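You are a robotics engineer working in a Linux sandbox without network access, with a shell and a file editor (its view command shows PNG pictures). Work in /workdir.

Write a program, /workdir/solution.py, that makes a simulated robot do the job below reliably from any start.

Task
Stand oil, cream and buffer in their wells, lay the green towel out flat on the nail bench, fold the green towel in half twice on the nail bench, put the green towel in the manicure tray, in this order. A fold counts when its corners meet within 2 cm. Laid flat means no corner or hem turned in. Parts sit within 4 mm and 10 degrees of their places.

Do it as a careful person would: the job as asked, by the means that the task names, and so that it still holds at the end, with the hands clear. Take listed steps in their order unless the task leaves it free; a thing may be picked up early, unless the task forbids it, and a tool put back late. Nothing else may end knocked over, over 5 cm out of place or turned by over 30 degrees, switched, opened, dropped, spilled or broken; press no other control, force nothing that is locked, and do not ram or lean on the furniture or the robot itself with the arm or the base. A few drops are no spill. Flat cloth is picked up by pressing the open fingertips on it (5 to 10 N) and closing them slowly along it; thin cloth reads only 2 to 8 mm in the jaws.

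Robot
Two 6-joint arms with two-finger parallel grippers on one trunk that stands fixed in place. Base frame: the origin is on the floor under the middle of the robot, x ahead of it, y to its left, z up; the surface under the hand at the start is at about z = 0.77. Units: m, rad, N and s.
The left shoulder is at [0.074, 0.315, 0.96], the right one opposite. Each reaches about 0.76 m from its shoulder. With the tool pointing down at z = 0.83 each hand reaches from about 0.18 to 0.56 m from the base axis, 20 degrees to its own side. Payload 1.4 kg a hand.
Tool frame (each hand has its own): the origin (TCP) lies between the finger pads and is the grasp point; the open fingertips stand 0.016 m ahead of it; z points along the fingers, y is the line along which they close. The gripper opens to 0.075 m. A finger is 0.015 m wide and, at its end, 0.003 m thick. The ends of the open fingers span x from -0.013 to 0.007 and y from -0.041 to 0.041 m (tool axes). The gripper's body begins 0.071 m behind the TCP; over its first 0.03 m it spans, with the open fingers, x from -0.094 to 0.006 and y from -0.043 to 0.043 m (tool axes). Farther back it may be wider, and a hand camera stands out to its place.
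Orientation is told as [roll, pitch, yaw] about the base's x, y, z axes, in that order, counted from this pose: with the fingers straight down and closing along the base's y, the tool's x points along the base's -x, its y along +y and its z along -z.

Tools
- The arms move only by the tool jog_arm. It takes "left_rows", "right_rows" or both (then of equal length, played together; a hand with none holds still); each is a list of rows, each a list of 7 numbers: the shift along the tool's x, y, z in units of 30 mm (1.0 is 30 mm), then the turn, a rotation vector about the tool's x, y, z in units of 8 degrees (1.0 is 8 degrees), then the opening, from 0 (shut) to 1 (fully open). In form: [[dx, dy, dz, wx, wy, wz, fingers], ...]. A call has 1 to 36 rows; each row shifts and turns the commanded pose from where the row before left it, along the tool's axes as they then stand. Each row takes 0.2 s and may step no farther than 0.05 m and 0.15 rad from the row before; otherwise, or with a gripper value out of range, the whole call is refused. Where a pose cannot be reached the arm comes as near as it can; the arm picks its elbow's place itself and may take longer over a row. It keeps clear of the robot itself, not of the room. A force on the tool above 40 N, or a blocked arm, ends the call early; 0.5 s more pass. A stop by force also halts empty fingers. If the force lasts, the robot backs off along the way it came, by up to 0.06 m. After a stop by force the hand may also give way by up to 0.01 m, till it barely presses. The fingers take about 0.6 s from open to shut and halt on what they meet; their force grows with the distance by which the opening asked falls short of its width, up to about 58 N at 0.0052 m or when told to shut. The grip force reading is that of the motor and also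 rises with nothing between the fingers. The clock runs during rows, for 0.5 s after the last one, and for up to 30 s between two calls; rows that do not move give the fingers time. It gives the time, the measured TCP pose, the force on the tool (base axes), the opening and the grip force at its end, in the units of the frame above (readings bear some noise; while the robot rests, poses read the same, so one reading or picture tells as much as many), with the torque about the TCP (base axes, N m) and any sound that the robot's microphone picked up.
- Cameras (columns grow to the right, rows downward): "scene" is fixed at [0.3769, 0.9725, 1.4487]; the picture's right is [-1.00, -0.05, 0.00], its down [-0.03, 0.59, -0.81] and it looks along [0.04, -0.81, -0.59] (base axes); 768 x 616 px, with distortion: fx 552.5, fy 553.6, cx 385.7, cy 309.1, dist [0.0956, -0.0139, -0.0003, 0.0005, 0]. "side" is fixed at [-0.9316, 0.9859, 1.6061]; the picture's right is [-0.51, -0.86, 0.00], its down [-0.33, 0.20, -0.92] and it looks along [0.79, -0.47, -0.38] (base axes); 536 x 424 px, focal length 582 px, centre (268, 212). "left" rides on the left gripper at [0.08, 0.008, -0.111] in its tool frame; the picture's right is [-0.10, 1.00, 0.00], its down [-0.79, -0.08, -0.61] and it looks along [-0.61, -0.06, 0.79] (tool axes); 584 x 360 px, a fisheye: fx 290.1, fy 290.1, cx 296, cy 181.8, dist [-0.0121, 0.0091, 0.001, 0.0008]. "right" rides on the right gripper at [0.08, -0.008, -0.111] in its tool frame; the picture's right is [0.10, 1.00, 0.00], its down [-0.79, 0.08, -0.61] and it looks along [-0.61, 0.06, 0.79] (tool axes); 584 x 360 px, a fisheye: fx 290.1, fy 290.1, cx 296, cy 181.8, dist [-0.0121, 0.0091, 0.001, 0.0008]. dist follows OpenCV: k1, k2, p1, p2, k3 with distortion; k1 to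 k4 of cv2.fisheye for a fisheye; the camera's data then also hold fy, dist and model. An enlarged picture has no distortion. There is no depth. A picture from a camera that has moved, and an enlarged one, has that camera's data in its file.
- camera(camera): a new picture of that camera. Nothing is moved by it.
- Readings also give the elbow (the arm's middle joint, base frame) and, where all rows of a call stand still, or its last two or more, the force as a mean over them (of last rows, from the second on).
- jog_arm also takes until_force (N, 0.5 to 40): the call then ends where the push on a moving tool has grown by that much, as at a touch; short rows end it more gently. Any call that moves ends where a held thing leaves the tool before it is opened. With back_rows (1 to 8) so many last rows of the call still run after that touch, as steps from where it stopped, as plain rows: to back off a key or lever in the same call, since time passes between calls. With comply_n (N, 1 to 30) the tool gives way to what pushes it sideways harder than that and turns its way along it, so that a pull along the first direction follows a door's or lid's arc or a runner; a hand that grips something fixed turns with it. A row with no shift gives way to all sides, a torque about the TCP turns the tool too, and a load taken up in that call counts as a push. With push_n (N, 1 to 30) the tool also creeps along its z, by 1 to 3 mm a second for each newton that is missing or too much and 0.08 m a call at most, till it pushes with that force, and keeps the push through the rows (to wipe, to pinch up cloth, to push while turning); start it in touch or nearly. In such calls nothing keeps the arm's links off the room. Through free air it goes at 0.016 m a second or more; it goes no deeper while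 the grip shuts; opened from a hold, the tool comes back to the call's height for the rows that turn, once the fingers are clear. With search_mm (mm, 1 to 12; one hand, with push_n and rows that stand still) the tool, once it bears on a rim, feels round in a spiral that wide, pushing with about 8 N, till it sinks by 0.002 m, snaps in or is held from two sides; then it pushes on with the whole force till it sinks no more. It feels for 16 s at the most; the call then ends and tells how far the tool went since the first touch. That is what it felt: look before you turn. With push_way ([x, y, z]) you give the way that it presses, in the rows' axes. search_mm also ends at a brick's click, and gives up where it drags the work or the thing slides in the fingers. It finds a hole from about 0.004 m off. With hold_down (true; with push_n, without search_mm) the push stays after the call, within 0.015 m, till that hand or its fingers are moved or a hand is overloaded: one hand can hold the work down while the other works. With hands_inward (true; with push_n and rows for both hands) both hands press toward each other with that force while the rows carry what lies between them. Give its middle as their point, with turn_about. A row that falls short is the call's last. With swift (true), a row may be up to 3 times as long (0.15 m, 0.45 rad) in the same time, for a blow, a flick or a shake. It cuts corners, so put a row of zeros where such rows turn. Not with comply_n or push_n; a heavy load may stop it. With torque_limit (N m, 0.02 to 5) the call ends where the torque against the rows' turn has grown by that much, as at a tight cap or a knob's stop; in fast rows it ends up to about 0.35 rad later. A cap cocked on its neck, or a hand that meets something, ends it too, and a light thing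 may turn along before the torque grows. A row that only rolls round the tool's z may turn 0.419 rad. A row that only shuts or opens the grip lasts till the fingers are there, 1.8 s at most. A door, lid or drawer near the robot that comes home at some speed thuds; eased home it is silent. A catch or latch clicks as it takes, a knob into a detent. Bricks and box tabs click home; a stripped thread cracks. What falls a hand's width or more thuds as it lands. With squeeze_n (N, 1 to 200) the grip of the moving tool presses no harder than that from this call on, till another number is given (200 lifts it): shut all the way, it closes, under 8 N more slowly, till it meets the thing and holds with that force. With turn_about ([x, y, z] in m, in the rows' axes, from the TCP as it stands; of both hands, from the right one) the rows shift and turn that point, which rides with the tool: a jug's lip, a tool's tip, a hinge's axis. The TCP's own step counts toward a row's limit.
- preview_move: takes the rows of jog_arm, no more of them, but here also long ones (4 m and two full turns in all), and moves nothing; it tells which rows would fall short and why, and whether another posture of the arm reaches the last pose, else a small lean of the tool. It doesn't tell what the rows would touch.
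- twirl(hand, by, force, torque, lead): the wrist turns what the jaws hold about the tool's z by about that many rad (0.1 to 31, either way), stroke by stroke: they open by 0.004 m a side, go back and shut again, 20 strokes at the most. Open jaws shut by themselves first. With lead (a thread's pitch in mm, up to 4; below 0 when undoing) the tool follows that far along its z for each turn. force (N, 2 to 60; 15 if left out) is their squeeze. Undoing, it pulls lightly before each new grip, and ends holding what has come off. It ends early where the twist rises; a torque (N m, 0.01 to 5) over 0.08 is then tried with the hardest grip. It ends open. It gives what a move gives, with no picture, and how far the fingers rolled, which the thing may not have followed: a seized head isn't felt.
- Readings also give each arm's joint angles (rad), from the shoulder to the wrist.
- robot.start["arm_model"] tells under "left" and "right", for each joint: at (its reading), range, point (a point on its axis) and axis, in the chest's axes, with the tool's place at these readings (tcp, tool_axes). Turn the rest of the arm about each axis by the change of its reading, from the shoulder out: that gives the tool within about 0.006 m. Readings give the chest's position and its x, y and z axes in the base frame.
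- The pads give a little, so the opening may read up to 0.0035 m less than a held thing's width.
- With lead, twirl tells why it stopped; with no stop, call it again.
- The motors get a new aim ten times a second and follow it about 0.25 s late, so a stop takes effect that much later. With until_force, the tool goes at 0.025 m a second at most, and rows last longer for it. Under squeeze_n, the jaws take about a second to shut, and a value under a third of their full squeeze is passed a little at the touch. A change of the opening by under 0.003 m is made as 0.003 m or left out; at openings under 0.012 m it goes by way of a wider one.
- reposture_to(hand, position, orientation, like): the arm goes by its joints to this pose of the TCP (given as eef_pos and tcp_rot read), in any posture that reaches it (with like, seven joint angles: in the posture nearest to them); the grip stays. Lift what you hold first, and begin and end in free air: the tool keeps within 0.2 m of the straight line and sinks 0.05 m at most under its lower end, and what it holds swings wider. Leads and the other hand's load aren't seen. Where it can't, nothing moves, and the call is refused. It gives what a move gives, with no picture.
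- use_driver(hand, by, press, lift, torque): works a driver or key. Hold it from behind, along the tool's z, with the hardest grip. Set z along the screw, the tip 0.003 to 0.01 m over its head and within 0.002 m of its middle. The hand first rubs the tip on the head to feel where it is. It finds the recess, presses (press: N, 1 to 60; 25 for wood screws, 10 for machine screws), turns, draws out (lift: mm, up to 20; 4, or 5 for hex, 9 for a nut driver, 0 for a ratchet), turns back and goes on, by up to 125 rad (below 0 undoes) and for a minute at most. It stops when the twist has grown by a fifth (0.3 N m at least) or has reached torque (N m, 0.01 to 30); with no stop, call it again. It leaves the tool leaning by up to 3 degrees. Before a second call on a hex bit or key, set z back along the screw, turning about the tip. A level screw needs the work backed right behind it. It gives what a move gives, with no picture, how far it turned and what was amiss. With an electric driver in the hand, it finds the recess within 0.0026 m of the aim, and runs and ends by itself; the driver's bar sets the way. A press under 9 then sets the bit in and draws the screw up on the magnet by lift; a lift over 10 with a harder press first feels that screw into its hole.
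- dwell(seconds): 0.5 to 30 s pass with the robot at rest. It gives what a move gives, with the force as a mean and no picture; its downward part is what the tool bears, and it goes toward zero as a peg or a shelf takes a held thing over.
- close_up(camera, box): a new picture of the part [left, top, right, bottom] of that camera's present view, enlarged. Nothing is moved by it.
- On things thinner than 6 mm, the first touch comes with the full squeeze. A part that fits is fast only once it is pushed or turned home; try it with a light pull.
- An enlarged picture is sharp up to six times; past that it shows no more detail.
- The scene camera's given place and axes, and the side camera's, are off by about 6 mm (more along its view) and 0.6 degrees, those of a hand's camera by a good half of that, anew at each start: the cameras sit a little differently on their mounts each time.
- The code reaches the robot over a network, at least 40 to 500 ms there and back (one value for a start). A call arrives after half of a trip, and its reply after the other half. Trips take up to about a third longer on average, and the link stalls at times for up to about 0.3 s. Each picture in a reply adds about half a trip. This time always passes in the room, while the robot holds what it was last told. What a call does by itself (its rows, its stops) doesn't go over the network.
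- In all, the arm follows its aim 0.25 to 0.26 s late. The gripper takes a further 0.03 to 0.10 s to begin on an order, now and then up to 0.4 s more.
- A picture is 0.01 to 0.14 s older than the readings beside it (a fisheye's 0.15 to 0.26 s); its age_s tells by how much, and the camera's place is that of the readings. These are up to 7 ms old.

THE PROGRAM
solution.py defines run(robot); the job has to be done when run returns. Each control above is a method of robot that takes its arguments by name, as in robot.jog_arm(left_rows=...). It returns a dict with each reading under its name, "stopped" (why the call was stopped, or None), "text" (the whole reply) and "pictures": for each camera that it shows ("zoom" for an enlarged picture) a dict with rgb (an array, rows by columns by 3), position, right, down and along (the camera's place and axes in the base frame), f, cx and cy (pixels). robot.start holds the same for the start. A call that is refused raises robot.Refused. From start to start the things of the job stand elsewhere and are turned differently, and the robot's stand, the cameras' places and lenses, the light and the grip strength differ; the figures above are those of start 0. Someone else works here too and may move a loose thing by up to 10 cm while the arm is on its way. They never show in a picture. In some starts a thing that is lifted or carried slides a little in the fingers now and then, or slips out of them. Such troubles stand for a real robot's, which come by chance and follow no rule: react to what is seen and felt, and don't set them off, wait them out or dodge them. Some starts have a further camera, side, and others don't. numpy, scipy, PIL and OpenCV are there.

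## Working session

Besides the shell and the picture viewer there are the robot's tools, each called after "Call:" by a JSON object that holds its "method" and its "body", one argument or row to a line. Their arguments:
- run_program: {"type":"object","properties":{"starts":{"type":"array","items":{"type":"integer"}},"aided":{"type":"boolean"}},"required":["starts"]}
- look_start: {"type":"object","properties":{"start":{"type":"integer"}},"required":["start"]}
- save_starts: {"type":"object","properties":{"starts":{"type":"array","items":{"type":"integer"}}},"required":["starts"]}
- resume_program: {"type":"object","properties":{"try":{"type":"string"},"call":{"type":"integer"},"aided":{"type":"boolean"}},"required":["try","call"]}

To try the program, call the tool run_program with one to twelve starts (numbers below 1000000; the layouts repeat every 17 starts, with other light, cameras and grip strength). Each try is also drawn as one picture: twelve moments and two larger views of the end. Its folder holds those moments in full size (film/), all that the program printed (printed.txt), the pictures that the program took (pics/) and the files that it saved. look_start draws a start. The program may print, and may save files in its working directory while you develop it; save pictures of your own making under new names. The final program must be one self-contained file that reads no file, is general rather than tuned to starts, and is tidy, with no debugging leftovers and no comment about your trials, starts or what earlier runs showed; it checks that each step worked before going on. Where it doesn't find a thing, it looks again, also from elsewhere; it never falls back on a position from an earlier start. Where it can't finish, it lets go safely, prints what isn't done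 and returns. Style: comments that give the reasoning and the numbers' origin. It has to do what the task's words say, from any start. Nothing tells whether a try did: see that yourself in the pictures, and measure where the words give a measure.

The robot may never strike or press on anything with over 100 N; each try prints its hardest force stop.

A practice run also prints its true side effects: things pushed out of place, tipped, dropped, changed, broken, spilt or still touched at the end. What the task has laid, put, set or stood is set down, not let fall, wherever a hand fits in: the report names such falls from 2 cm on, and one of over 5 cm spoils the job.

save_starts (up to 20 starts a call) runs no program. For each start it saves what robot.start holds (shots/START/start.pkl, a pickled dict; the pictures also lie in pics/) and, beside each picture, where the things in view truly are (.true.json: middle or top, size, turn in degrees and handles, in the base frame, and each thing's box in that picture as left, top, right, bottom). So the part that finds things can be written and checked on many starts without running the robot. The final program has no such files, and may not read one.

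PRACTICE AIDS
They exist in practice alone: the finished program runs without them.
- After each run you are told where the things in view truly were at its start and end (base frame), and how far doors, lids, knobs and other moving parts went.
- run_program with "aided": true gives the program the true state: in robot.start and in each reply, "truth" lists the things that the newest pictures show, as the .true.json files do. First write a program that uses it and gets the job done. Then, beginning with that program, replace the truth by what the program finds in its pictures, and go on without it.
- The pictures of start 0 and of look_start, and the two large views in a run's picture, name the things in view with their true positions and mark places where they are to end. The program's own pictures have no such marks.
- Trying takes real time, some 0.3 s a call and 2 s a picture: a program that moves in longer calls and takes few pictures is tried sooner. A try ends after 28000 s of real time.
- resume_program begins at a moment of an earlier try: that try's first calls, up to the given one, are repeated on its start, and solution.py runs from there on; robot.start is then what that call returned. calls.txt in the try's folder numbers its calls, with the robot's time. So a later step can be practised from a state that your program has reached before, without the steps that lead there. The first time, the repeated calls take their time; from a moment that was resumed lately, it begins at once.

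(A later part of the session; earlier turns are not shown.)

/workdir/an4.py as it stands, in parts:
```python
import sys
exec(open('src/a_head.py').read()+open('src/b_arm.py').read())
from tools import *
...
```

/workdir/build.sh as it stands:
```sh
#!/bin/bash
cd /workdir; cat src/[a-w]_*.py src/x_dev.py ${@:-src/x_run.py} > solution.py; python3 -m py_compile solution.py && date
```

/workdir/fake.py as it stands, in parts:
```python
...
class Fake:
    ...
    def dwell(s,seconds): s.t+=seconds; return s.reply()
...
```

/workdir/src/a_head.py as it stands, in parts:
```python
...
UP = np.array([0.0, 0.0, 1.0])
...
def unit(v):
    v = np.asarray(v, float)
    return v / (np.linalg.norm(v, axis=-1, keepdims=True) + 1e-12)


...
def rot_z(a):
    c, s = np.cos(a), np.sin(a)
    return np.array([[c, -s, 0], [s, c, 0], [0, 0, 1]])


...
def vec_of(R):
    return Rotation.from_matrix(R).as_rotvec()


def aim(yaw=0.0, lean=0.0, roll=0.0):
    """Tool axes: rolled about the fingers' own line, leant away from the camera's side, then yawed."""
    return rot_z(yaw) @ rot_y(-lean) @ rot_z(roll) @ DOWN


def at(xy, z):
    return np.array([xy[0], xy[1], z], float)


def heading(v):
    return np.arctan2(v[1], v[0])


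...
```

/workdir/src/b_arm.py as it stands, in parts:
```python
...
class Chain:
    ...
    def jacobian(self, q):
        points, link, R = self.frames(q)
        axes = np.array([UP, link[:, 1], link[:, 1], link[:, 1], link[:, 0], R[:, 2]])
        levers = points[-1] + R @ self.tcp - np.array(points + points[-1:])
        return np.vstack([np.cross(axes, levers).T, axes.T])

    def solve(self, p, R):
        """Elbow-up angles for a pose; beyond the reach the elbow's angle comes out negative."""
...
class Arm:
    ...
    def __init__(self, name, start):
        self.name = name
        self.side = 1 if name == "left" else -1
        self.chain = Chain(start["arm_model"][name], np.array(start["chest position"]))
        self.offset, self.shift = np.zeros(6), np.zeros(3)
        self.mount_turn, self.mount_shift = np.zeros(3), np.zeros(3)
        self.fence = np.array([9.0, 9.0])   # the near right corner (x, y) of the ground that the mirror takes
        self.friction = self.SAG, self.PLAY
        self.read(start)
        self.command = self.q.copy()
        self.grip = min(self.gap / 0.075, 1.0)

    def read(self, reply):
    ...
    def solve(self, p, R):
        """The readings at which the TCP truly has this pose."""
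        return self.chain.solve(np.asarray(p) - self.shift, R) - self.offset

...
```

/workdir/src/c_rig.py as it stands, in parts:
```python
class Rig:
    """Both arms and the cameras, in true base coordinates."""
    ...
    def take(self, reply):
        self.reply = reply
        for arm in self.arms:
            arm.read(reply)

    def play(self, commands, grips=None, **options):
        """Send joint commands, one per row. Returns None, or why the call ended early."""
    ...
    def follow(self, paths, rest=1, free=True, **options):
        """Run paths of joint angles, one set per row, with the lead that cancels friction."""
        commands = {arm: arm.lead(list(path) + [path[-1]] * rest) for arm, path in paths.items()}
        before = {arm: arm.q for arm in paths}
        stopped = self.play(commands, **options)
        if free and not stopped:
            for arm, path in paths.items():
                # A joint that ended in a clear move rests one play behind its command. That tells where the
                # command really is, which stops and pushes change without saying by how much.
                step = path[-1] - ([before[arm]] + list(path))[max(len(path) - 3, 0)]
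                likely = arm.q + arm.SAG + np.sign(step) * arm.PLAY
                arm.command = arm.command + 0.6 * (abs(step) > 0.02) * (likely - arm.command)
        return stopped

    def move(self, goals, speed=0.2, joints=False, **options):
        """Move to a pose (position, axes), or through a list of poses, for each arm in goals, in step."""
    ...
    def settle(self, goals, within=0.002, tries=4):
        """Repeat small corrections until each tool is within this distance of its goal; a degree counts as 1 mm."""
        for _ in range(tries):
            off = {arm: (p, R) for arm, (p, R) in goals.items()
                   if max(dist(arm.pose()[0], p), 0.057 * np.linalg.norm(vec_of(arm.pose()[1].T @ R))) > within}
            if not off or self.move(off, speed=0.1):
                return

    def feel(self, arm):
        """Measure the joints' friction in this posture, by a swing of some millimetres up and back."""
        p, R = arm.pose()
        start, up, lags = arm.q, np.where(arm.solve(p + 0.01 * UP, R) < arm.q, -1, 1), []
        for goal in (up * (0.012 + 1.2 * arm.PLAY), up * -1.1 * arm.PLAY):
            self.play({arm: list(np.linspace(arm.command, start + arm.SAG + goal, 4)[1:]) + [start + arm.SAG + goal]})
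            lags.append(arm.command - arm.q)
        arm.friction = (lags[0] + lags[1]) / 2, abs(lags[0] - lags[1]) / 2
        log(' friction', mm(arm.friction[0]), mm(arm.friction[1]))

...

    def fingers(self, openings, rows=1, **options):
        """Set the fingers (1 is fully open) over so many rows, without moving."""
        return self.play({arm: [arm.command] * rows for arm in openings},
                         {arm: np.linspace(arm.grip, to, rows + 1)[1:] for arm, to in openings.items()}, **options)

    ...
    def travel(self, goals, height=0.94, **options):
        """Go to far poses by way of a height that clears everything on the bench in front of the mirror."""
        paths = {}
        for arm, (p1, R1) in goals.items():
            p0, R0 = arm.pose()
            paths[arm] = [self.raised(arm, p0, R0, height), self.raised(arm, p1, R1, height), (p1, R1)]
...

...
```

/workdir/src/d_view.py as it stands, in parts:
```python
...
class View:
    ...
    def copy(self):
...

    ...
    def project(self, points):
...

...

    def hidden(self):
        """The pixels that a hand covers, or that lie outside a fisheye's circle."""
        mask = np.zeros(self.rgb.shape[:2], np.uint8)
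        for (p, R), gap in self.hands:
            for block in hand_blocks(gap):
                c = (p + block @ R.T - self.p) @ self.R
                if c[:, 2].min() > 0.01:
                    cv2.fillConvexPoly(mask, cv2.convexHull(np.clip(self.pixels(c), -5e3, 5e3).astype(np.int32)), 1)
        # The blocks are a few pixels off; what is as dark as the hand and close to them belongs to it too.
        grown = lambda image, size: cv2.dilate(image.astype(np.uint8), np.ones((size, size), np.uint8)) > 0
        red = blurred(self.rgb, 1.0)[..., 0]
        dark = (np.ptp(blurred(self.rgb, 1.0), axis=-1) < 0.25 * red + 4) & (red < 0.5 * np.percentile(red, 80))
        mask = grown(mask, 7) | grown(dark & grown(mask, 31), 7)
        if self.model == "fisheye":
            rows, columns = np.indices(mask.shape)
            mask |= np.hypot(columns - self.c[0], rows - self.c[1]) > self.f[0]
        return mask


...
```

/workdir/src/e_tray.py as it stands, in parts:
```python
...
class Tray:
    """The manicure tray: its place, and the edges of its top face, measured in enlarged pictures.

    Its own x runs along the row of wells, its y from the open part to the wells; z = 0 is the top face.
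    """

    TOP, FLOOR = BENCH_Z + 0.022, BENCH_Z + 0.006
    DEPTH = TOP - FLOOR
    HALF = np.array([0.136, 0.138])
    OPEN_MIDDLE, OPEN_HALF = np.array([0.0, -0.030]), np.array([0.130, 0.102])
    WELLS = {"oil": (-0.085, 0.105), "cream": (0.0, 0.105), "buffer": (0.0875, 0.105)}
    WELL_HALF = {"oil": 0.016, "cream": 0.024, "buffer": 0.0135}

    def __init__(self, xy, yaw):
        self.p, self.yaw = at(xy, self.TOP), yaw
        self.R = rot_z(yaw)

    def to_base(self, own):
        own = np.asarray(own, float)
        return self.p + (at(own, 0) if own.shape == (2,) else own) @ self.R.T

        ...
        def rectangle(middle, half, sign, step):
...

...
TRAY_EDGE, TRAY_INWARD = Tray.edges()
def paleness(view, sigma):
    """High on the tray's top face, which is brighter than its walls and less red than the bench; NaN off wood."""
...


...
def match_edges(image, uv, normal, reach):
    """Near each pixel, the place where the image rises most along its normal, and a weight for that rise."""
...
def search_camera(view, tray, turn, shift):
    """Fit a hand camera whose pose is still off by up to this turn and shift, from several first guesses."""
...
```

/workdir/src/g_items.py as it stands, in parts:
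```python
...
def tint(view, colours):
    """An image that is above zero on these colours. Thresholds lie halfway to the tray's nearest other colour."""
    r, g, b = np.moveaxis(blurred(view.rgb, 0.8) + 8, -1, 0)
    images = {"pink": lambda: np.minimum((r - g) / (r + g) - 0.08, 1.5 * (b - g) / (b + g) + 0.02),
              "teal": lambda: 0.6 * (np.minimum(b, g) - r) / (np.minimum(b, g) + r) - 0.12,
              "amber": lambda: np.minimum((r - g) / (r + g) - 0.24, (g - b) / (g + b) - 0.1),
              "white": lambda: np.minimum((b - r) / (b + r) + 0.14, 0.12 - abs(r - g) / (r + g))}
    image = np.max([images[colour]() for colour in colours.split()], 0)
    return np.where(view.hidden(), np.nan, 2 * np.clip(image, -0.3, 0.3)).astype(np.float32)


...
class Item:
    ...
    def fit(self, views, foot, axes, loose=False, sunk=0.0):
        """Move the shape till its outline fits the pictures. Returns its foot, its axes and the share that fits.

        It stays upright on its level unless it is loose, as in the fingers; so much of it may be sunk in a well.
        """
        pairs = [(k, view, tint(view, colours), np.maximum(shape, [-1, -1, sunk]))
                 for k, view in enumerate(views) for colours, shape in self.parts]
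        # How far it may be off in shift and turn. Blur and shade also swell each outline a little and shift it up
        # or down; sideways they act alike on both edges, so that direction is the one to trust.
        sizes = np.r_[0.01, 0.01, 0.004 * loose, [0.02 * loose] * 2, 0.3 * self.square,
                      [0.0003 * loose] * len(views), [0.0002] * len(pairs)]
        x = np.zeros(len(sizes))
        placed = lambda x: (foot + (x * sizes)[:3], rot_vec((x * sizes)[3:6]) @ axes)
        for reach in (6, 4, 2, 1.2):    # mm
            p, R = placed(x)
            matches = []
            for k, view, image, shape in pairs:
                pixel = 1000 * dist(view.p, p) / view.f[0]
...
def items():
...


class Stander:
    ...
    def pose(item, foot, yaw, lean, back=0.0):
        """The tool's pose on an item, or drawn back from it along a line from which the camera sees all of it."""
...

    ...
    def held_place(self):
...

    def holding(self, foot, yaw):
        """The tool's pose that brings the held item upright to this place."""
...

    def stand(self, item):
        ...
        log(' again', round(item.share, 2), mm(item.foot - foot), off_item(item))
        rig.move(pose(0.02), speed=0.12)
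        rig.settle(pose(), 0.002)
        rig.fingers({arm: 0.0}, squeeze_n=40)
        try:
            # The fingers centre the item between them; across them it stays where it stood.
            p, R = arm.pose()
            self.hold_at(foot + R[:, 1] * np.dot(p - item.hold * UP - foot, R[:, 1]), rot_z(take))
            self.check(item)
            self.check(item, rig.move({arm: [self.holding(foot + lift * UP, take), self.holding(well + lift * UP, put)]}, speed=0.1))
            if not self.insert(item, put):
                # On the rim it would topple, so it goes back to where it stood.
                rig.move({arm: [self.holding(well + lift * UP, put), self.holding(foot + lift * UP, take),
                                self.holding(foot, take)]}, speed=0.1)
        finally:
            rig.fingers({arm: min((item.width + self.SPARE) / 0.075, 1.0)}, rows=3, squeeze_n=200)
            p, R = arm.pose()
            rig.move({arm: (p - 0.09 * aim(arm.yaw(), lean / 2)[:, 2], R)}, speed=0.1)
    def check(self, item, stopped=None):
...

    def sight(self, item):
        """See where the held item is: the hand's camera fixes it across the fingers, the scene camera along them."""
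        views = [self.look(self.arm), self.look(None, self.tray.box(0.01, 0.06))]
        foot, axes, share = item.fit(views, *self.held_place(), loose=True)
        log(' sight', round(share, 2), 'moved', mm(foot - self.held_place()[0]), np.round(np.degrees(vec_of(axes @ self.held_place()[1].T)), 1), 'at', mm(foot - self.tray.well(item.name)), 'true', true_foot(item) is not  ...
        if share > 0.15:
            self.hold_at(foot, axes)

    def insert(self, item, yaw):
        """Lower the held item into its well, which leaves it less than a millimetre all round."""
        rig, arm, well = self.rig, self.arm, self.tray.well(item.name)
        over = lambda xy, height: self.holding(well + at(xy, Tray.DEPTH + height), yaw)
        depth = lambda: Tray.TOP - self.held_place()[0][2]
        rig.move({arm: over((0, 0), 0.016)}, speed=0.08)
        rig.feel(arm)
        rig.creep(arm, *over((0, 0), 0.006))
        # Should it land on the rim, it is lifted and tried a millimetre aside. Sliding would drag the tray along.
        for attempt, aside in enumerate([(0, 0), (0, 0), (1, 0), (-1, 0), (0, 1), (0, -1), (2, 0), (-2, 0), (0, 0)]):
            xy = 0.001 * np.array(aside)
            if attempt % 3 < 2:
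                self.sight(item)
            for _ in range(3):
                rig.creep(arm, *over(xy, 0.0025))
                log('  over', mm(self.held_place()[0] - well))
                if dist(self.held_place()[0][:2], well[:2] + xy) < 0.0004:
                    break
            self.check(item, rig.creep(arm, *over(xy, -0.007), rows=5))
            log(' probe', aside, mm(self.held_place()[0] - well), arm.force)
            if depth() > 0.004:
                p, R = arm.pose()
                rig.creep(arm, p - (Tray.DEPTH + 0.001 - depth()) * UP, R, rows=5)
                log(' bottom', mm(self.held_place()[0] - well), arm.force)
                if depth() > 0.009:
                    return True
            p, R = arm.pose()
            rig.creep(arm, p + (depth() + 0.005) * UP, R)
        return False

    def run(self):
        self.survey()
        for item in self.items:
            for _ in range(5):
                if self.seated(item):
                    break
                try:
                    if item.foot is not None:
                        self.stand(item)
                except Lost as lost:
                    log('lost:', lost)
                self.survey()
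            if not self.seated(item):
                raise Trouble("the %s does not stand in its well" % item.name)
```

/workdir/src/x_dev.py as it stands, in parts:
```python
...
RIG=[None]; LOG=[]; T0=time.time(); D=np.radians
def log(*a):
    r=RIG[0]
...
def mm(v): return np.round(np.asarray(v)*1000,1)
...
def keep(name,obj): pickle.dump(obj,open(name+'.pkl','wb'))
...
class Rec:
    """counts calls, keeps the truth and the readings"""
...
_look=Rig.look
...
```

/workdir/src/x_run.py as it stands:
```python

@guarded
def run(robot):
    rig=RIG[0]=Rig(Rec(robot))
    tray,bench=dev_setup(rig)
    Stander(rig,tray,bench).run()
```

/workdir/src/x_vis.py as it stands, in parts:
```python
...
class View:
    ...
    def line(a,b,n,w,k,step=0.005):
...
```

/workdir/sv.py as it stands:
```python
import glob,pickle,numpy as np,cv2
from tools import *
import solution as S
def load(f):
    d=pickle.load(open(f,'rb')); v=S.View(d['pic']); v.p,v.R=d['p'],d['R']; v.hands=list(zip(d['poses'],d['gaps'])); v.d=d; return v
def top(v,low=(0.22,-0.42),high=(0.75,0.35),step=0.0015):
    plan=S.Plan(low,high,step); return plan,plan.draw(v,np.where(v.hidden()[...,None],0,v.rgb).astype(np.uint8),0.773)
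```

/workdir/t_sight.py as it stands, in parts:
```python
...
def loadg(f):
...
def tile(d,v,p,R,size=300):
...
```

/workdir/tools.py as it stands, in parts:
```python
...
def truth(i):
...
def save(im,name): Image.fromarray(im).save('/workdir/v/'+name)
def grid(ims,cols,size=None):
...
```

View /workdir/v/a.png

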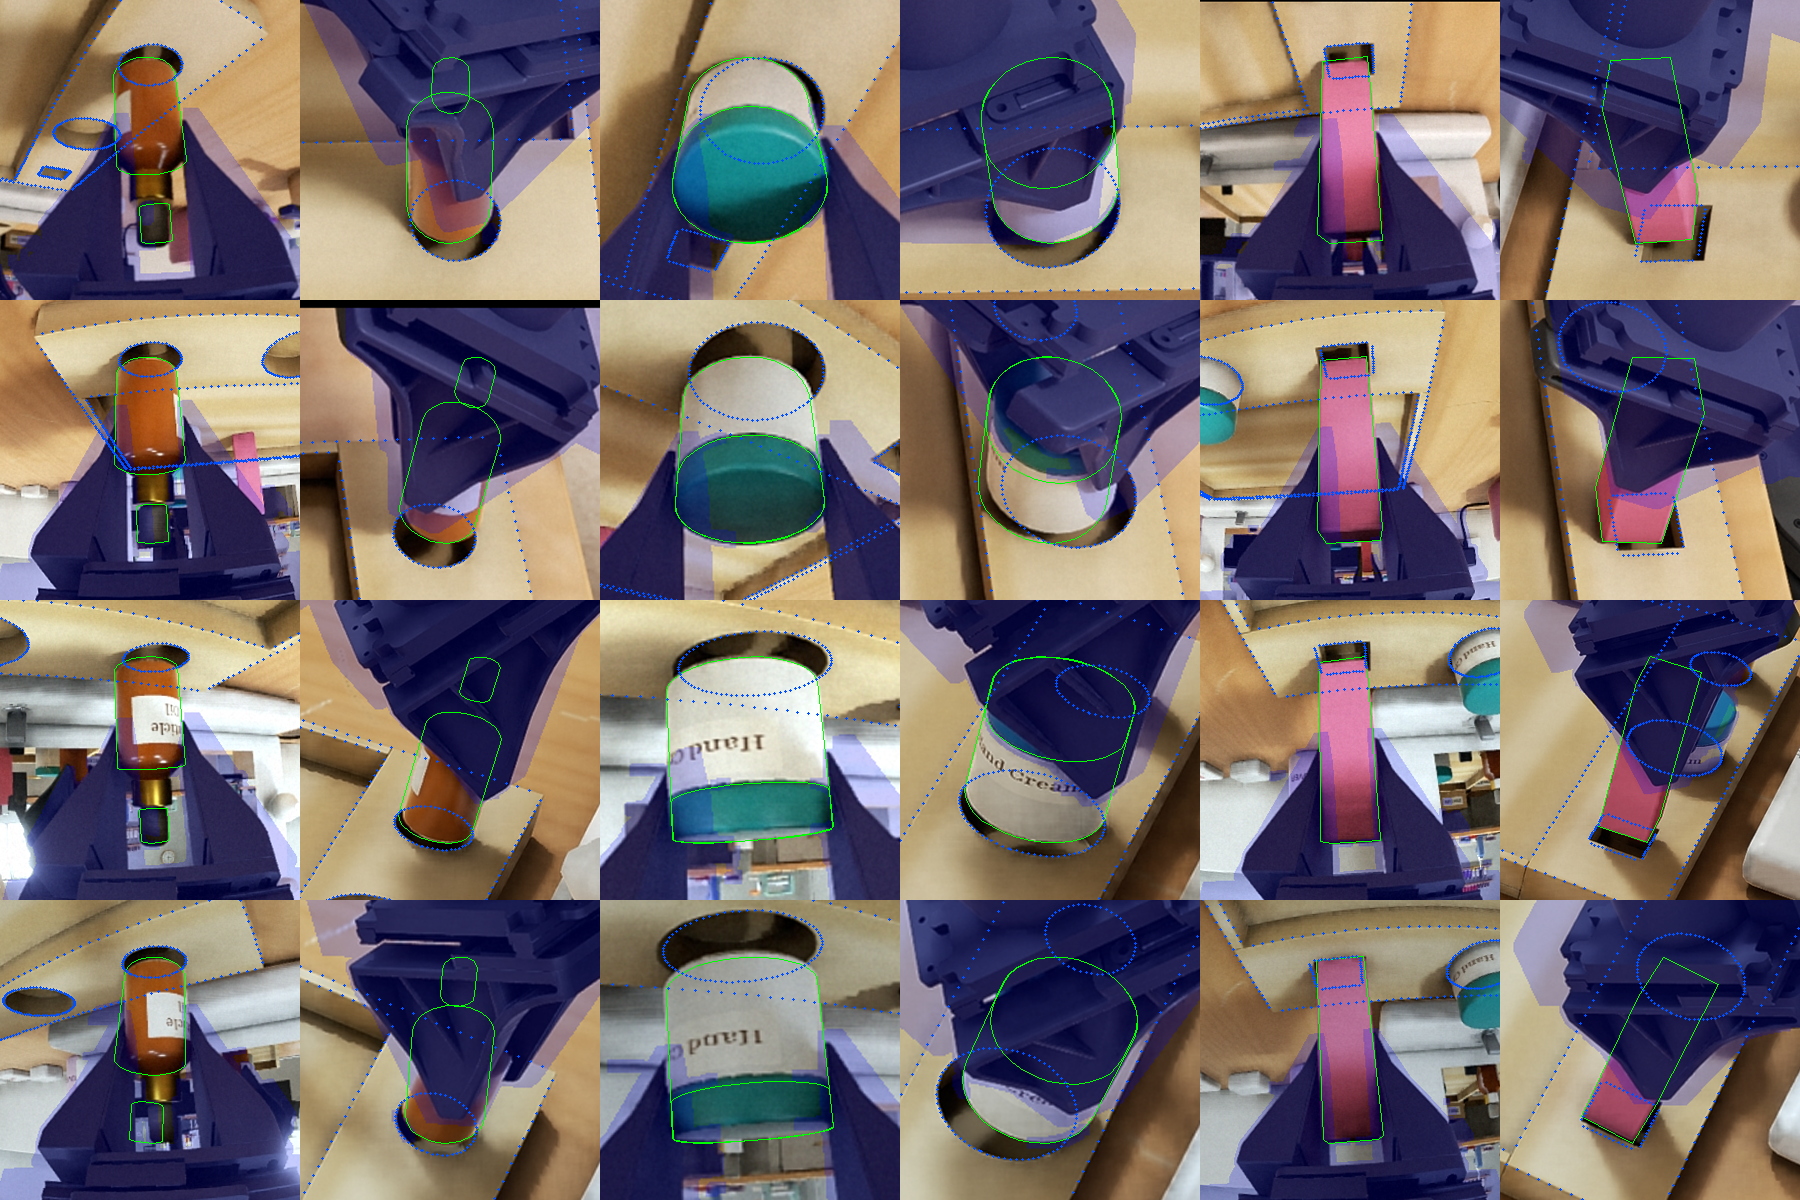

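```bash
cd /workdir && cat > src/x_fr.py <<'E'

@guarded
def run(robot):
    rig=RIG[0]=Rig(Rec(robot)); arm=rig.left
    rig.travel({arm:(np.array([0.58,0.3,0.92]),aim(0.1,0.55))})
    q0=arm.q.copy(); sg=np.array([1,1,-1,1,1,1.]); rec=[]
    def go(c,rows=1,tag=0):
        rig.play({arm:list(np.linspace(arm.command,c,rows+1)[1:])}); rec.append((tag,arm.command-q0,arm.q-q0))
    for a in list(np.arange(0,46,2.5))+list(np.arange(45,-46,-2.5))+list(np.arange(-45,20,2.5)): go(q0+arm.SAG+sg*a*1e-3)
    for _ in range(3): rig.take(robot.dwell(seconds=2)); rec.append((1,arm.command-q0,arm.q-q0))
    rng=np.random.default_rng(0)
    # one-way approaches of different speed to the same command
    for rows in (1,2,4,8,1,2,4,8):
        go(q0+arm.SAG-sg*0.06,2,2); go(q0+arm.SAG+sg*0.015,rows,10+rows); rig.take(robot.dwell(seconds=0.6)); rec.append((3,arm.command-q0,arm.q-q0))
    # decaying dither about the command
    for k in range(8):
        c=q0+arm.SAG+rng.uniform(-0.01,0.01,6); n=(10,20)[k%2]
        rig.play({arm:[c+(-1)**i*sg*1.8*arm.PLAY*(1-i/n) for i in range(n+1)]}); rec.append((30+n,arm.command-q0,arm.q-q0))
    keep('fr',rec)
E
./build.sh src/x_fr.py; cat > t_tray.py <<'E'
from sv import *
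from scipy.optimize import least_squares
rows=[]
for f in sorted(glob.glob('runs/013_start*/s*_track_tray.pkl'))+sorted(glob.glob('runs/013_start*/s00[2-8]_look.pkl')):
    v=load(f); t=[x for x in [truth(int(f.split('start')[1].split('/')[0]))['manicure tray']]][0]; tray=S.Tray(t['centre'][:2],np.radians(t['yaw']))
    c=S.search_camera(v,tray,0.04 if v.d['cam']=='scene' else 0.12,0.015)[0]
    if c<250: continue
    P,I=tray.to_base(S.TRAY_EDGE),S.TRAY_INWARD@tray.R.T; uv=v.project(P)
    n=S.unit(v.project(P+1e-4*np.cross(I,S.UP))-uv)[:,::-1]*[1,-1]; d=np.sum(n*(v.project(P+1e-4*I)-uv),1)/1e-4; n*=np.sign(d)[:,None]
    e,w=S.match_edges(S.paleness(v,0.8),uv,n,3); r=np.sum((e-uv)*n,1)/abs(d); r[(w<0.9)|(abs(r)>0.0025)]=np.nan; rows.append(r)
R=np.array(rows); print(R.shape); E,I=S.TRAY_EDGE[:,:2],S.TRAY_INWARD[:,:2]
med=np.nanmedian(R,0)
for k,c in S.Tray.WELLS.items():
    m=(np.abs(E-c).max(1)<S.Tray.WELL_HALF[k]+1e-4)&np.isfinite(med); A=np.c_[I[m],np.ones(m.sum())]
    x=least_squares(lambda x:(A@x-med[m])*1e3,np.zeros(3),loss='cauchy',f_scale=0.2); print(k,np.round(x.x*1e3,2),'rms',x.fun.std().round(2))
for name,mid,half in (('outer',(0,0),S.Tray.HALF),('inner',S.Tray.OPEN_MIDDLE,S.Tray.OPEN_HALF)):
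    for ax in (0,1):
        for s in (-1,1):
            m=abs(E[:,ax]-mid[ax]-s*half[ax])<1e-6; print(name,ax,s,np.round(np.nanmedian(med[m]*I[m,ax])*1e3,2),end=' | ')
E
python3 t_tray.py 2>/dev/null
```

```text
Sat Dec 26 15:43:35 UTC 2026
(41, 571)
oil [-0.05 -0.06 -0.45] rms 0.19
cream [ 0.12  0.02 -0.38] rms 0.1
buffer [-1.91  0.07 -0.42] rms 0.24
outer 0 -1 0.0 | outer 0 1 0.03 | outer 1 -1 0.0 | outer 1 1 0.13 | inner 0 -1 0.22 | inner 0 1 -0.13 | inner 1 -1 0.0 | inner 1 1 0.0 | 
```

Call:
{"method": "run_program", "body": {
  "starts": [10,27],
  "aided": true
}}

```text
start 10: the program ran to its end; ended at 144 s after 118 calls; force stops 0; side effects: none; picture: runs/014_start10/film.png
truly, at the start (base frame, m): manicure tray middle [0.561, 0.281, 0.781], turned -89.0 degrees; cuticle oil middle [0.503, 0.205, 0.817], turned -79.0 degrees; hand cream middle [0.515, 0.35, 0.799], turned -104.0 degrees; nail buffer middle [0.487, 0.274, 0.821], turned -77.0 degrees; green towel middle [0.508, -0.331, 0.798], its own corners [[0.554, -0.277, 0.773], [0.403, -0.32, 0.773], [0.422, -0.305, 0.813], [0.614, -0.394, 0.825]], 20% lying open; nail bench top [0.622, -0.035, 0.77], turned -90.0 degrees; manicure tray top [0.531, 0.28, 0.776], turned -89.0 degrees
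truly, at the end (base frame, m): manicure tray middle [0.561, 0.281, 0.781], turned -89.0 degrees; cuticle oil middle [0.503, 0.205, 0.817], turned -79.0 degrees; hand cream middle [0.515, 0.35, 0.799], turned -104.0 degrees; nail buffer middle [0.487, 0.274, 0.821], turned -77.0 degrees; green towel middle [0.508, -0.331, 0.798], its own corners [[0.554, -0.277, 0.773], [0.403, -0.32, 0.773], [0.422, -0.305, 0.813], [0.614, -0.394, 0.825]], 20% lying open; nail bench top [0.622, -0.035, 0.77], turned -90.0 degrees; manicure tray top [0.531, 0.28, 0.776], turned -89.0 degrees; make-up mirror switch middle [0.743, 0.315, 0.811], turned to -18.0 degrees (shut -18.0, open 18.0); make-up mirror middle [0.782, 0.405, 0.995], turned -90.0 degrees; make-up mirror cord middle [0.895, 0.357, 0.788]; make-up mirror plug middle [0.94, 0.325, 0.875], turned -90.0 degrees; remover dispenser middle [0.892, 0.145, 0.817], turned -90.0 degrees
truly, parts that move: make-up mirror switch turns from -18 (shut) to 18 (open) degrees: -18 at the start, -18 to -18 on the way, -18 at the end

start 27: the program ran to its end; ended at 142 s after 118 calls; force stops 0; side effects: none; picture: runs/014_start27/film.png
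truly, at the start (base frame, m): manicure tray middle [0.561, 0.281, 0.781], turned -89.0 degrees; cuticle oil middle [0.503, 0.205, 0.817], turned -79.0 degrees; hand cream middle [0.515, 0.35, 0.799], turned -104.0 degrees; nail buffer middle [0.487, 0.274, 0.821], turned -77.0 degrees; green towel middle [0.508, -0.331, 0.798], its own corners [[0.554, -0.277, 0.773], [0.403, -0.32, 0.773], [0.422, -0.305, 0.813], [0.614, -0.394, 0.825]], 20% lying open; nail bench top [0.622, -0.035, 0.77], turned -90.0 degrees; manicure tray top [0.531, 0.28, 0.776], turned -89.0 degrees
truly, at the end (base frame, m): manicure tray middle [0.561, 0.281, 0.781], turned -89.0 degrees; cuticle oil middle [0.503, 0.205, 0.817], turned -79.0 degrees; hand cream middle [0.515, 0.35, 0.799], turned -104.0 degrees; nail buffer middle [0.487, 0.274, 0.821], turned -77.0 degrees; green towel middle [0.508, -0.331, 0.798], its own corners [[0.554, -0.277, 0.773], [0.403, -0.32, 0.773], [0.422, -0.305, 0.813], [0.614, -0.394, 0.825]], 20% lying open; nail bench top [0.622, -0.035, 0.77], turned -90.0 degrees; manicure tray top [0.531, 0.28, 0.776], turned -89.0 degrees; make-up mirror switch middle [0.743, 0.315, 0.811], turned to -18.0 degrees (shut -18.0, open 18.0); make-up mirror middle [0.782, 0.405, 0.995], turned -90.0 degrees; make-up mirror cord middle [0.895, 0.357, 0.788]; make-up mirror plug middle [0.94, 0.325, 0.875], turned -90.0 degrees; remover dispenser middle [0.892, 0.145, 0.817], turned -90.0 degrees
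truly, parts that move: make-up mirror switch turns from -18 (shut) to 18 (open) degrees: -18 at the start, -18 to -18 on the way, -18 at the end
```

```bash
cd /workdir && python3 - <<'E'
import pickle,numpy as np,cv2
from tools import *
np.set_printoptions(precision=1,suppress=True,linewidth=200)
ims=[]
for n in (10,27):
    rec=pickle.load(open(f'runs/014_start{n}/fr.pkl','rb')); C=np.array([r[1] for r in rec if r[0]==0])*1e3; Q=np.array([r[2] for r in rec if r[0]==0])*1e3
    for j in range(6):
        im=np.full((300,300,3),255,np.uint8); P=np.c_[150+C[:,j]*2.7,150-Q[:,j]*2.7].astype(np.int32); cv2.line(im,(0,300),(300,0),(200,200,200)); cv2.polylines(im,[P],False,(0,0,255),1)
        for p in P: cv2.circle(im,tuple(map(int,p)),2,(255,0,0),-1)
        cv2.rectangle(im,(0,0),(299,299),(0,0,0)); ims.append(im)
    for t,c,q in rec:
        if t not in (0,2,3): print(t,(c-q)*1e3)
save(grid(ims,6),'a.png')
E
```

```text
1 [  0.6  23.8 -47.7  21.8   6.4   9. ]
1 [  0.4  23.  -45.7  20.7   6.3   8.8]
1 [ -0.1  22.2 -44.   20.1   6.1   8.5]
11 [  0.8  35.7 -54.2  37.8  26.2  27.3]
12 [ -0.5  37.3 -63.5  42.6  17.6  18.7]
14 [ -1.1  36.7 -64.4  38.6   9.8  15. ]
18 [  3.4  25.3 -51.2  27.6  12.8  16.9]
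11 [  0.7  42.4 -67.6  46.7  21.5  23.7]
12 [  0.1  30.9 -52.8  35.4  17.7  19.4]
14 [  1.2  23.5 -49.4  32.6  11.6  17.3]
18 [  2.6  21.8 -49.2  30.7   9.9  17. ]
40 [ -5.5   0.6 -30.9   2.   -2.3   3.1]
50 [ -6.    7.9 -24.3  11.7  -2.8  -6.6]
40 [ -3.   -4.9 -23.1   2.1  -2.4   2.4]
50 [ -6.4   2.1 -33.7   5.3  -4.4   2.9]
40 [ -3.9   0.6 -20.4  11.3  -3.6   2.4]
50 [ -2.2   2.4 -38.3   8.5  -4.3  -4.3]
40 [ -4.4  10.5 -21.5   0.5  -3.6  -4.1]
50 [ -3.6   0.3 -31.8  11.4  -5.    2.3]
1 [  3.3  21.7 -35.5  20.1   6.9  11.8]
1 [  3.3  22.  -34.9  19.3   6.8  11.7]
1 [  2.8  21.1 -33.5  18.9   6.6  11.4]
11 [  2.7  26.1 -35.9  30.2  21.2  25.5]
12 [  1.3  18.6 -29.4  24.8  18.6  23. ]
14 [  5.2  24.  -40.9  28.5  16.9  20.4]
18 [  4.4  18.  -35.3  17.5  13.5  17. ]
11 [  4.3  23.4 -34.7  31.6  21.6  29.4]
12 [ -1.1  22.3 -42.3  25.2   9.1  15.3]
14 [  3.4  24.7 -44.2  30.3  15.   17.2]
18 [  5.3  19.  -38.   21.2  15.6  16.7]
40 [ -3.6  -6.1 -12.9  -9.4  -3.9   0.4]
50 [-3.6  2.4 -3.9  5.1 -3.1 -3.2]
40 [ -0.3  -9.6 -10.2  -3.8  -1.2   6.1]
50 [ -4.8  -1.7 -23.8  -2.2  -4.8   4.4]
40 [ -1.5  -3.  -11.6  10.4  -4.1   2.5]
50 [  0.3  -3.2 -24.7   3.5  -4.1  -2.4]
40 [ -2.4   6.4 -10.3  -2.2  -3.4  -2.7]
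50 [ -1.6  -5.3 -15.9   3.8  -5.1   3.9]
```

View /workdir/v/a.png

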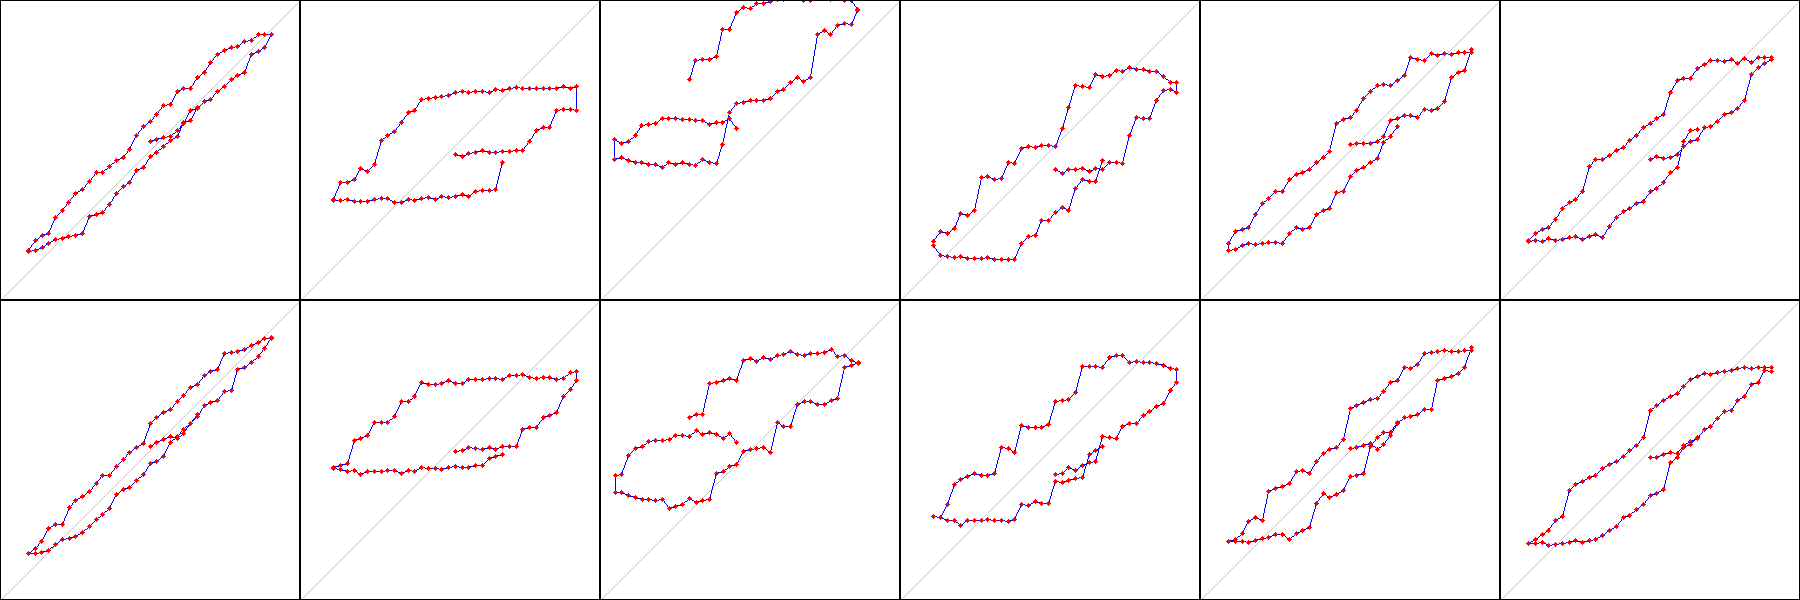

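```bash
cd /workdir && rm -f cache/c_*.pkl && python3 - <<'E'
p='src/e_tray.py'; s=open(p).read()
s=s.replace('"buffer": (0.0875, 0.105)','"buffer": (0.085, 0.105)').replace('{"oil": 0.016, "cream": 0.024, "buffer": 0.0135}','{"oil": 0.0157, "cream": 0.0237, "buffer": 0.0132}')
open(p,'w').write(s)
p='src/c_rig.py'; s=open(p).read()
a=s.index('    def feel(self, arm):'); b=s.index('    def fingers(self, openings')
s=s[:a]+'''    def inch(self, arm, steps):
        """Urge some joints on by a few mrad and let the others rest. Joints stick and slip, so this has to be repeated."""
        sides = np.sign(steps)
        self.play({arm: [arm.command + 0.6 * arm.PLAY * (sides - arm.sides) + steps] * 2})
        arm.sides = sides

'''+s[b:]
s=s.replace('''        before = {arm: arm.q for arm in paths}
        stopped = self.play(commands, **options)
''','''        before = {arm: arm.q for arm in paths}
        stopped = self.play(commands, **options)
''')
s=s.replace('''                arm.command = arm.command + 0.6 * (abs(step) > 0.02) * (likely - arm.command)
''','''                arm.command = arm.command + 0.6 * (abs(step) > 0.02) * (likely - arm.command)
                arm.sides = np.clip((arm.command - arm.q - arm.SAG) / arm.PLAY, -1, 1)
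''')
open(p,'w').write(s)
p='src/b_arm.py'; s=open(p).read()
s=s.replace("        self.friction = self.SAG, self.PLAY\n","        self.sides = np.zeros(6)            # the side of its play on which each joint's command lies\n")
open(p,'w').write(s)

p='src/d_view.py'; s=open(p).read()
s=s.replace('''    def hidden(self):
        """The pixels that a hand covers, or that lie outside a fisheye's circle."""''','''    def hidden(self, surely=False):
        """The pixels that a hand may cover, or surely does, or that lie outside a fisheye's circle."""''')
s=s.replace("mask = grown(mask, 7) | grown(dark & grown(mask, 31), 7)","mask = grown(dark & grown(mask, 9), 3) if surely else grown(mask, 7) | grown(dark & grown(mask, 31), 7)")
open(p,'w').write(s)

p='src/g_items.py'; s=open(p).read()
s=s.replace("np.where(view.hidden(), np.nan, 2 * np.clip","np.where(view.hidden(surely=True), np.nan, 2 * np.clip")
a=s.index('    def insert(self, item, yaw):'); b=s.index('    def run(self):')
s=s[:a]+'''    def line_up(self, goal):
        """Bring the held foot just above a place, on the arc by which the shoulder alone would lower it there."""
        arm = self.arm
        for _ in range(14):
            foot, J = self.held_place()[0], arm.chain.jacobian(arm.q + arm.offset)[:, :3]
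            levers = J[:3] + np.cross(J[3:].T, foot - arm.pose()[0]).T
            steps = np.linalg.solve(levers, goal - foot)
            # Turret and elbow set where the arc meets the rim's level; the shoulder only keeps 4 mm above it.
            across = np.linalg.norm(levers - np.outer(levers[:, 1], levers[2] / levers[2, 1]), axis=0)
            steps[1] += 0.004 / levers[2, 1]
            far = abs(steps) * [across[0], abs(levers[2, 1]), across[2]] > [0.0003, 0.002, 0.0004]
            if not far.any():
                break
            self.rig.inch(arm, np.r_[far * (0.5 * steps + 0.15 * arm.PLAY[:3] * np.sign(steps)), 0, 0, 0])
        log('  lined', _, mm(steps * [across[0], abs(levers[2, 1]), across[2]]))

    def insert(self, item, yaw):
        """Lower the held item into its well, which leaves it less than a millimetre all round."""
        rig, arm, well = self.rig, self.arm, self.tray.well(item.name)
        depth = lambda: Tray.TOP - self.held_place()[0][2]
        # Should it land on the rim, it is lifted and tried a millimetre aside. Sliding would drag the tray along.
        for attempt, aside in enumerate([(0, 0), (0, 0), (1, 0), (-1, 0), (0, 0), (0, 1), (0, -1), (2, 0), (-2, 0)]):
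            if attempt in (0, 1, 4):
                self.sight(item)
            if attempt == 0 or np.linalg.norm(vec_of(self.held_place()[1] @ rot_z(-yaw))) > 0.035:
                rig.settle({arm: self.holding(well + (Tray.DEPTH + 0.006) * UP, yaw)}, 0.0012, 3)
            self.line_up(well + at(0.001 * np.array(aside), Tray.DEPTH - 0.0005))
            stalls = 0
            while depth() < 0.004 and stalls < 2:
                before = depth()
                self.check(item, rig.inch(arm, np.array([0, 0.011, 0, 0, 0, 0])))
                stalls += (1 if before > -0.002 else 0.5) * (depth() < before + 0.001)
            log(' probe', aside, mm(self.held_place()[0] - well), np.round(np.degrees(vec_of(self.held_place()[1] @ rot_z(-yaw))), 1), arm.force)
            p, R = arm.pose()
            if depth() > 0.004:
                rig.move({arm: (p - (Tray.DEPTH - depth()) * UP, R)}, speed=0.03, free=False)
                log(' bottom', mm(self.held_place()[0] - well), arm.force)
                if depth() > 0.008:
                    return True
            rig.move({arm: (at(p, p[2] + depth() + 0.006), R)}, speed=0.05)
        return False

'''+s[b:]
s=s.replace('''        foot, axes, share = item.fit(views, *self.held_place(), loose=True)''','''        foot, axes, share = item.fit(views, self.held_place()[0], self.arm.pose()[1] @ self.taken, loose=True)''')
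s=s.replace('''            self.check(item)
            self.check(item, rig.move(''','''            self.taken = self.held[1]
            self.check(item)
            self.check(item, rig.move(''')
s=s.replace("[0.02 * loose] * 2","[0.004 * loose] * 2")
open(p,'w').write(s)
E
./build.sh; python3 t_tray.py 2>/dev/null; cat > t_s2.py <<'E'
from t_sight import *
run=sys.argv[1]; ims=[]
for n in sys.argv[2].split(','):
    for name in ('oil','cream','buffer'):
        out=[]; fs=sorted(glob.glob(f'runs/{run}_start{n}/g*_{name}.pkl'))
        for f in fs[:5]:
            d=loadg(f); cs=[S.search_camera(v,d['T'],0.01 if k==0 else 0.004,0.003)[0] for k,v in enumerate(d['V'])]
            ax=S.rot_z(S.heading(d['axes'][:,0]))
            p,R,sh=d['it'].fit(d['V'],d['foot'],ax,loose=True); out.append('%.2f %s t%.1f'%(sh,S.mm(d['true']-p),np.degrees(np.arccos(R[2,2]))))
            if f==fs[0]: ims+=[tile(d,v,p,R) for v in d['V']]
        print(n,name,' | '.join(out))
save(grid(ims,6),'a.png')
E
python3 t_s2.py 013 0,1,2,10
```

```text
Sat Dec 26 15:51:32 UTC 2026
(42, 569)
oil [-0.04 -0.07 -0.23] rms 0.16
cream [ 0.11  0.05 -0.12] rms 0.12
buffer [-0.09  0.1  -0.13] rms 0.17
outer 0 -1 0.0 | outer 0 1 0.0 | outer 1 -1 0.0 | outer 1 1 0.0 | inner 0 -1 0.2 | inner 0 1 -0.17 | inner 1 -1 0.1 | inner 1 1 0.0 | 0 oil 0.33 [0.9 1.7 0.2] t1.4 | 0.46 [-0.6  0.6  0.9] t0.1
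0 cream 0.30 [ 0.8  0.2 -0.2] t0.2
0 buffer 0.52 [ 0.8 -0.1 -0.2] t0.2 | 0.52 [-0.6 -0.3 -0.6] t2.7 | 0.51 [ 0.7 -0.4  0.2] t0.1 | 0.52 [-0.1 -0.2 -0.8] t1.8 | 0.54 [-1.3 -0.2 -0.4] t3.7
1 oil 0.36 [-1.5  0.6  1.1] t0.3
1 cream 0.43 [0.3 0.3 0.4] t0.8
1 buffer 0.50 [-4.4  1.2 -0.3] t6.2 | 0.56 [-0.3  2.   0.1] t0.2 | 0.56 [-2.4  0.4 -0. ] t2.5 | 0.55 [-1.4  0.8  0.5] t1.5 | 0.54 [-0.3  1.3  1. ] t0.7
2 oil 0.16 [ 1.2 -0.1 -0.6] t0.1 | 0.22 [ 0.1 -0.2  0.5] t0.0 | 0.20 [0.  0.5 0.5] t0.0 | 0.09 [0.7 0.8 0.4] t0.0 | 0.11 [-0.7 -0.8  0.7] t4.0
2 cream 0.38 [-0.3  0.1 -0.8] t0.1
2 buffer 0.53 [-0.  -1.2 -0.3] t0.1 | 0.57 [ 0.6 -0.   0.4] t1.1 | 0.55 [-0.2 -1.7  0.2] t0.2 | 0.55 [-1.  -1.2  0. ] t1.5 | 0.54 [ 0.1 -1.9  0.3] t0.5
10 oil 0.10 [-0.1  0.8 -0.8] t2.9 | 0.16 [-0.   0.6 -2.5] t0.2
10 cream 0.29 [ 0.4  0.9 -0.2] t1.3 | 0.30 [-0.5  2.  -0.4] t2.1 | 0.32 [-0.2  1.3 -0.2] t1.4
10 buffer 0.41 [ 0.7  1.1 -0.5] t0.4
```

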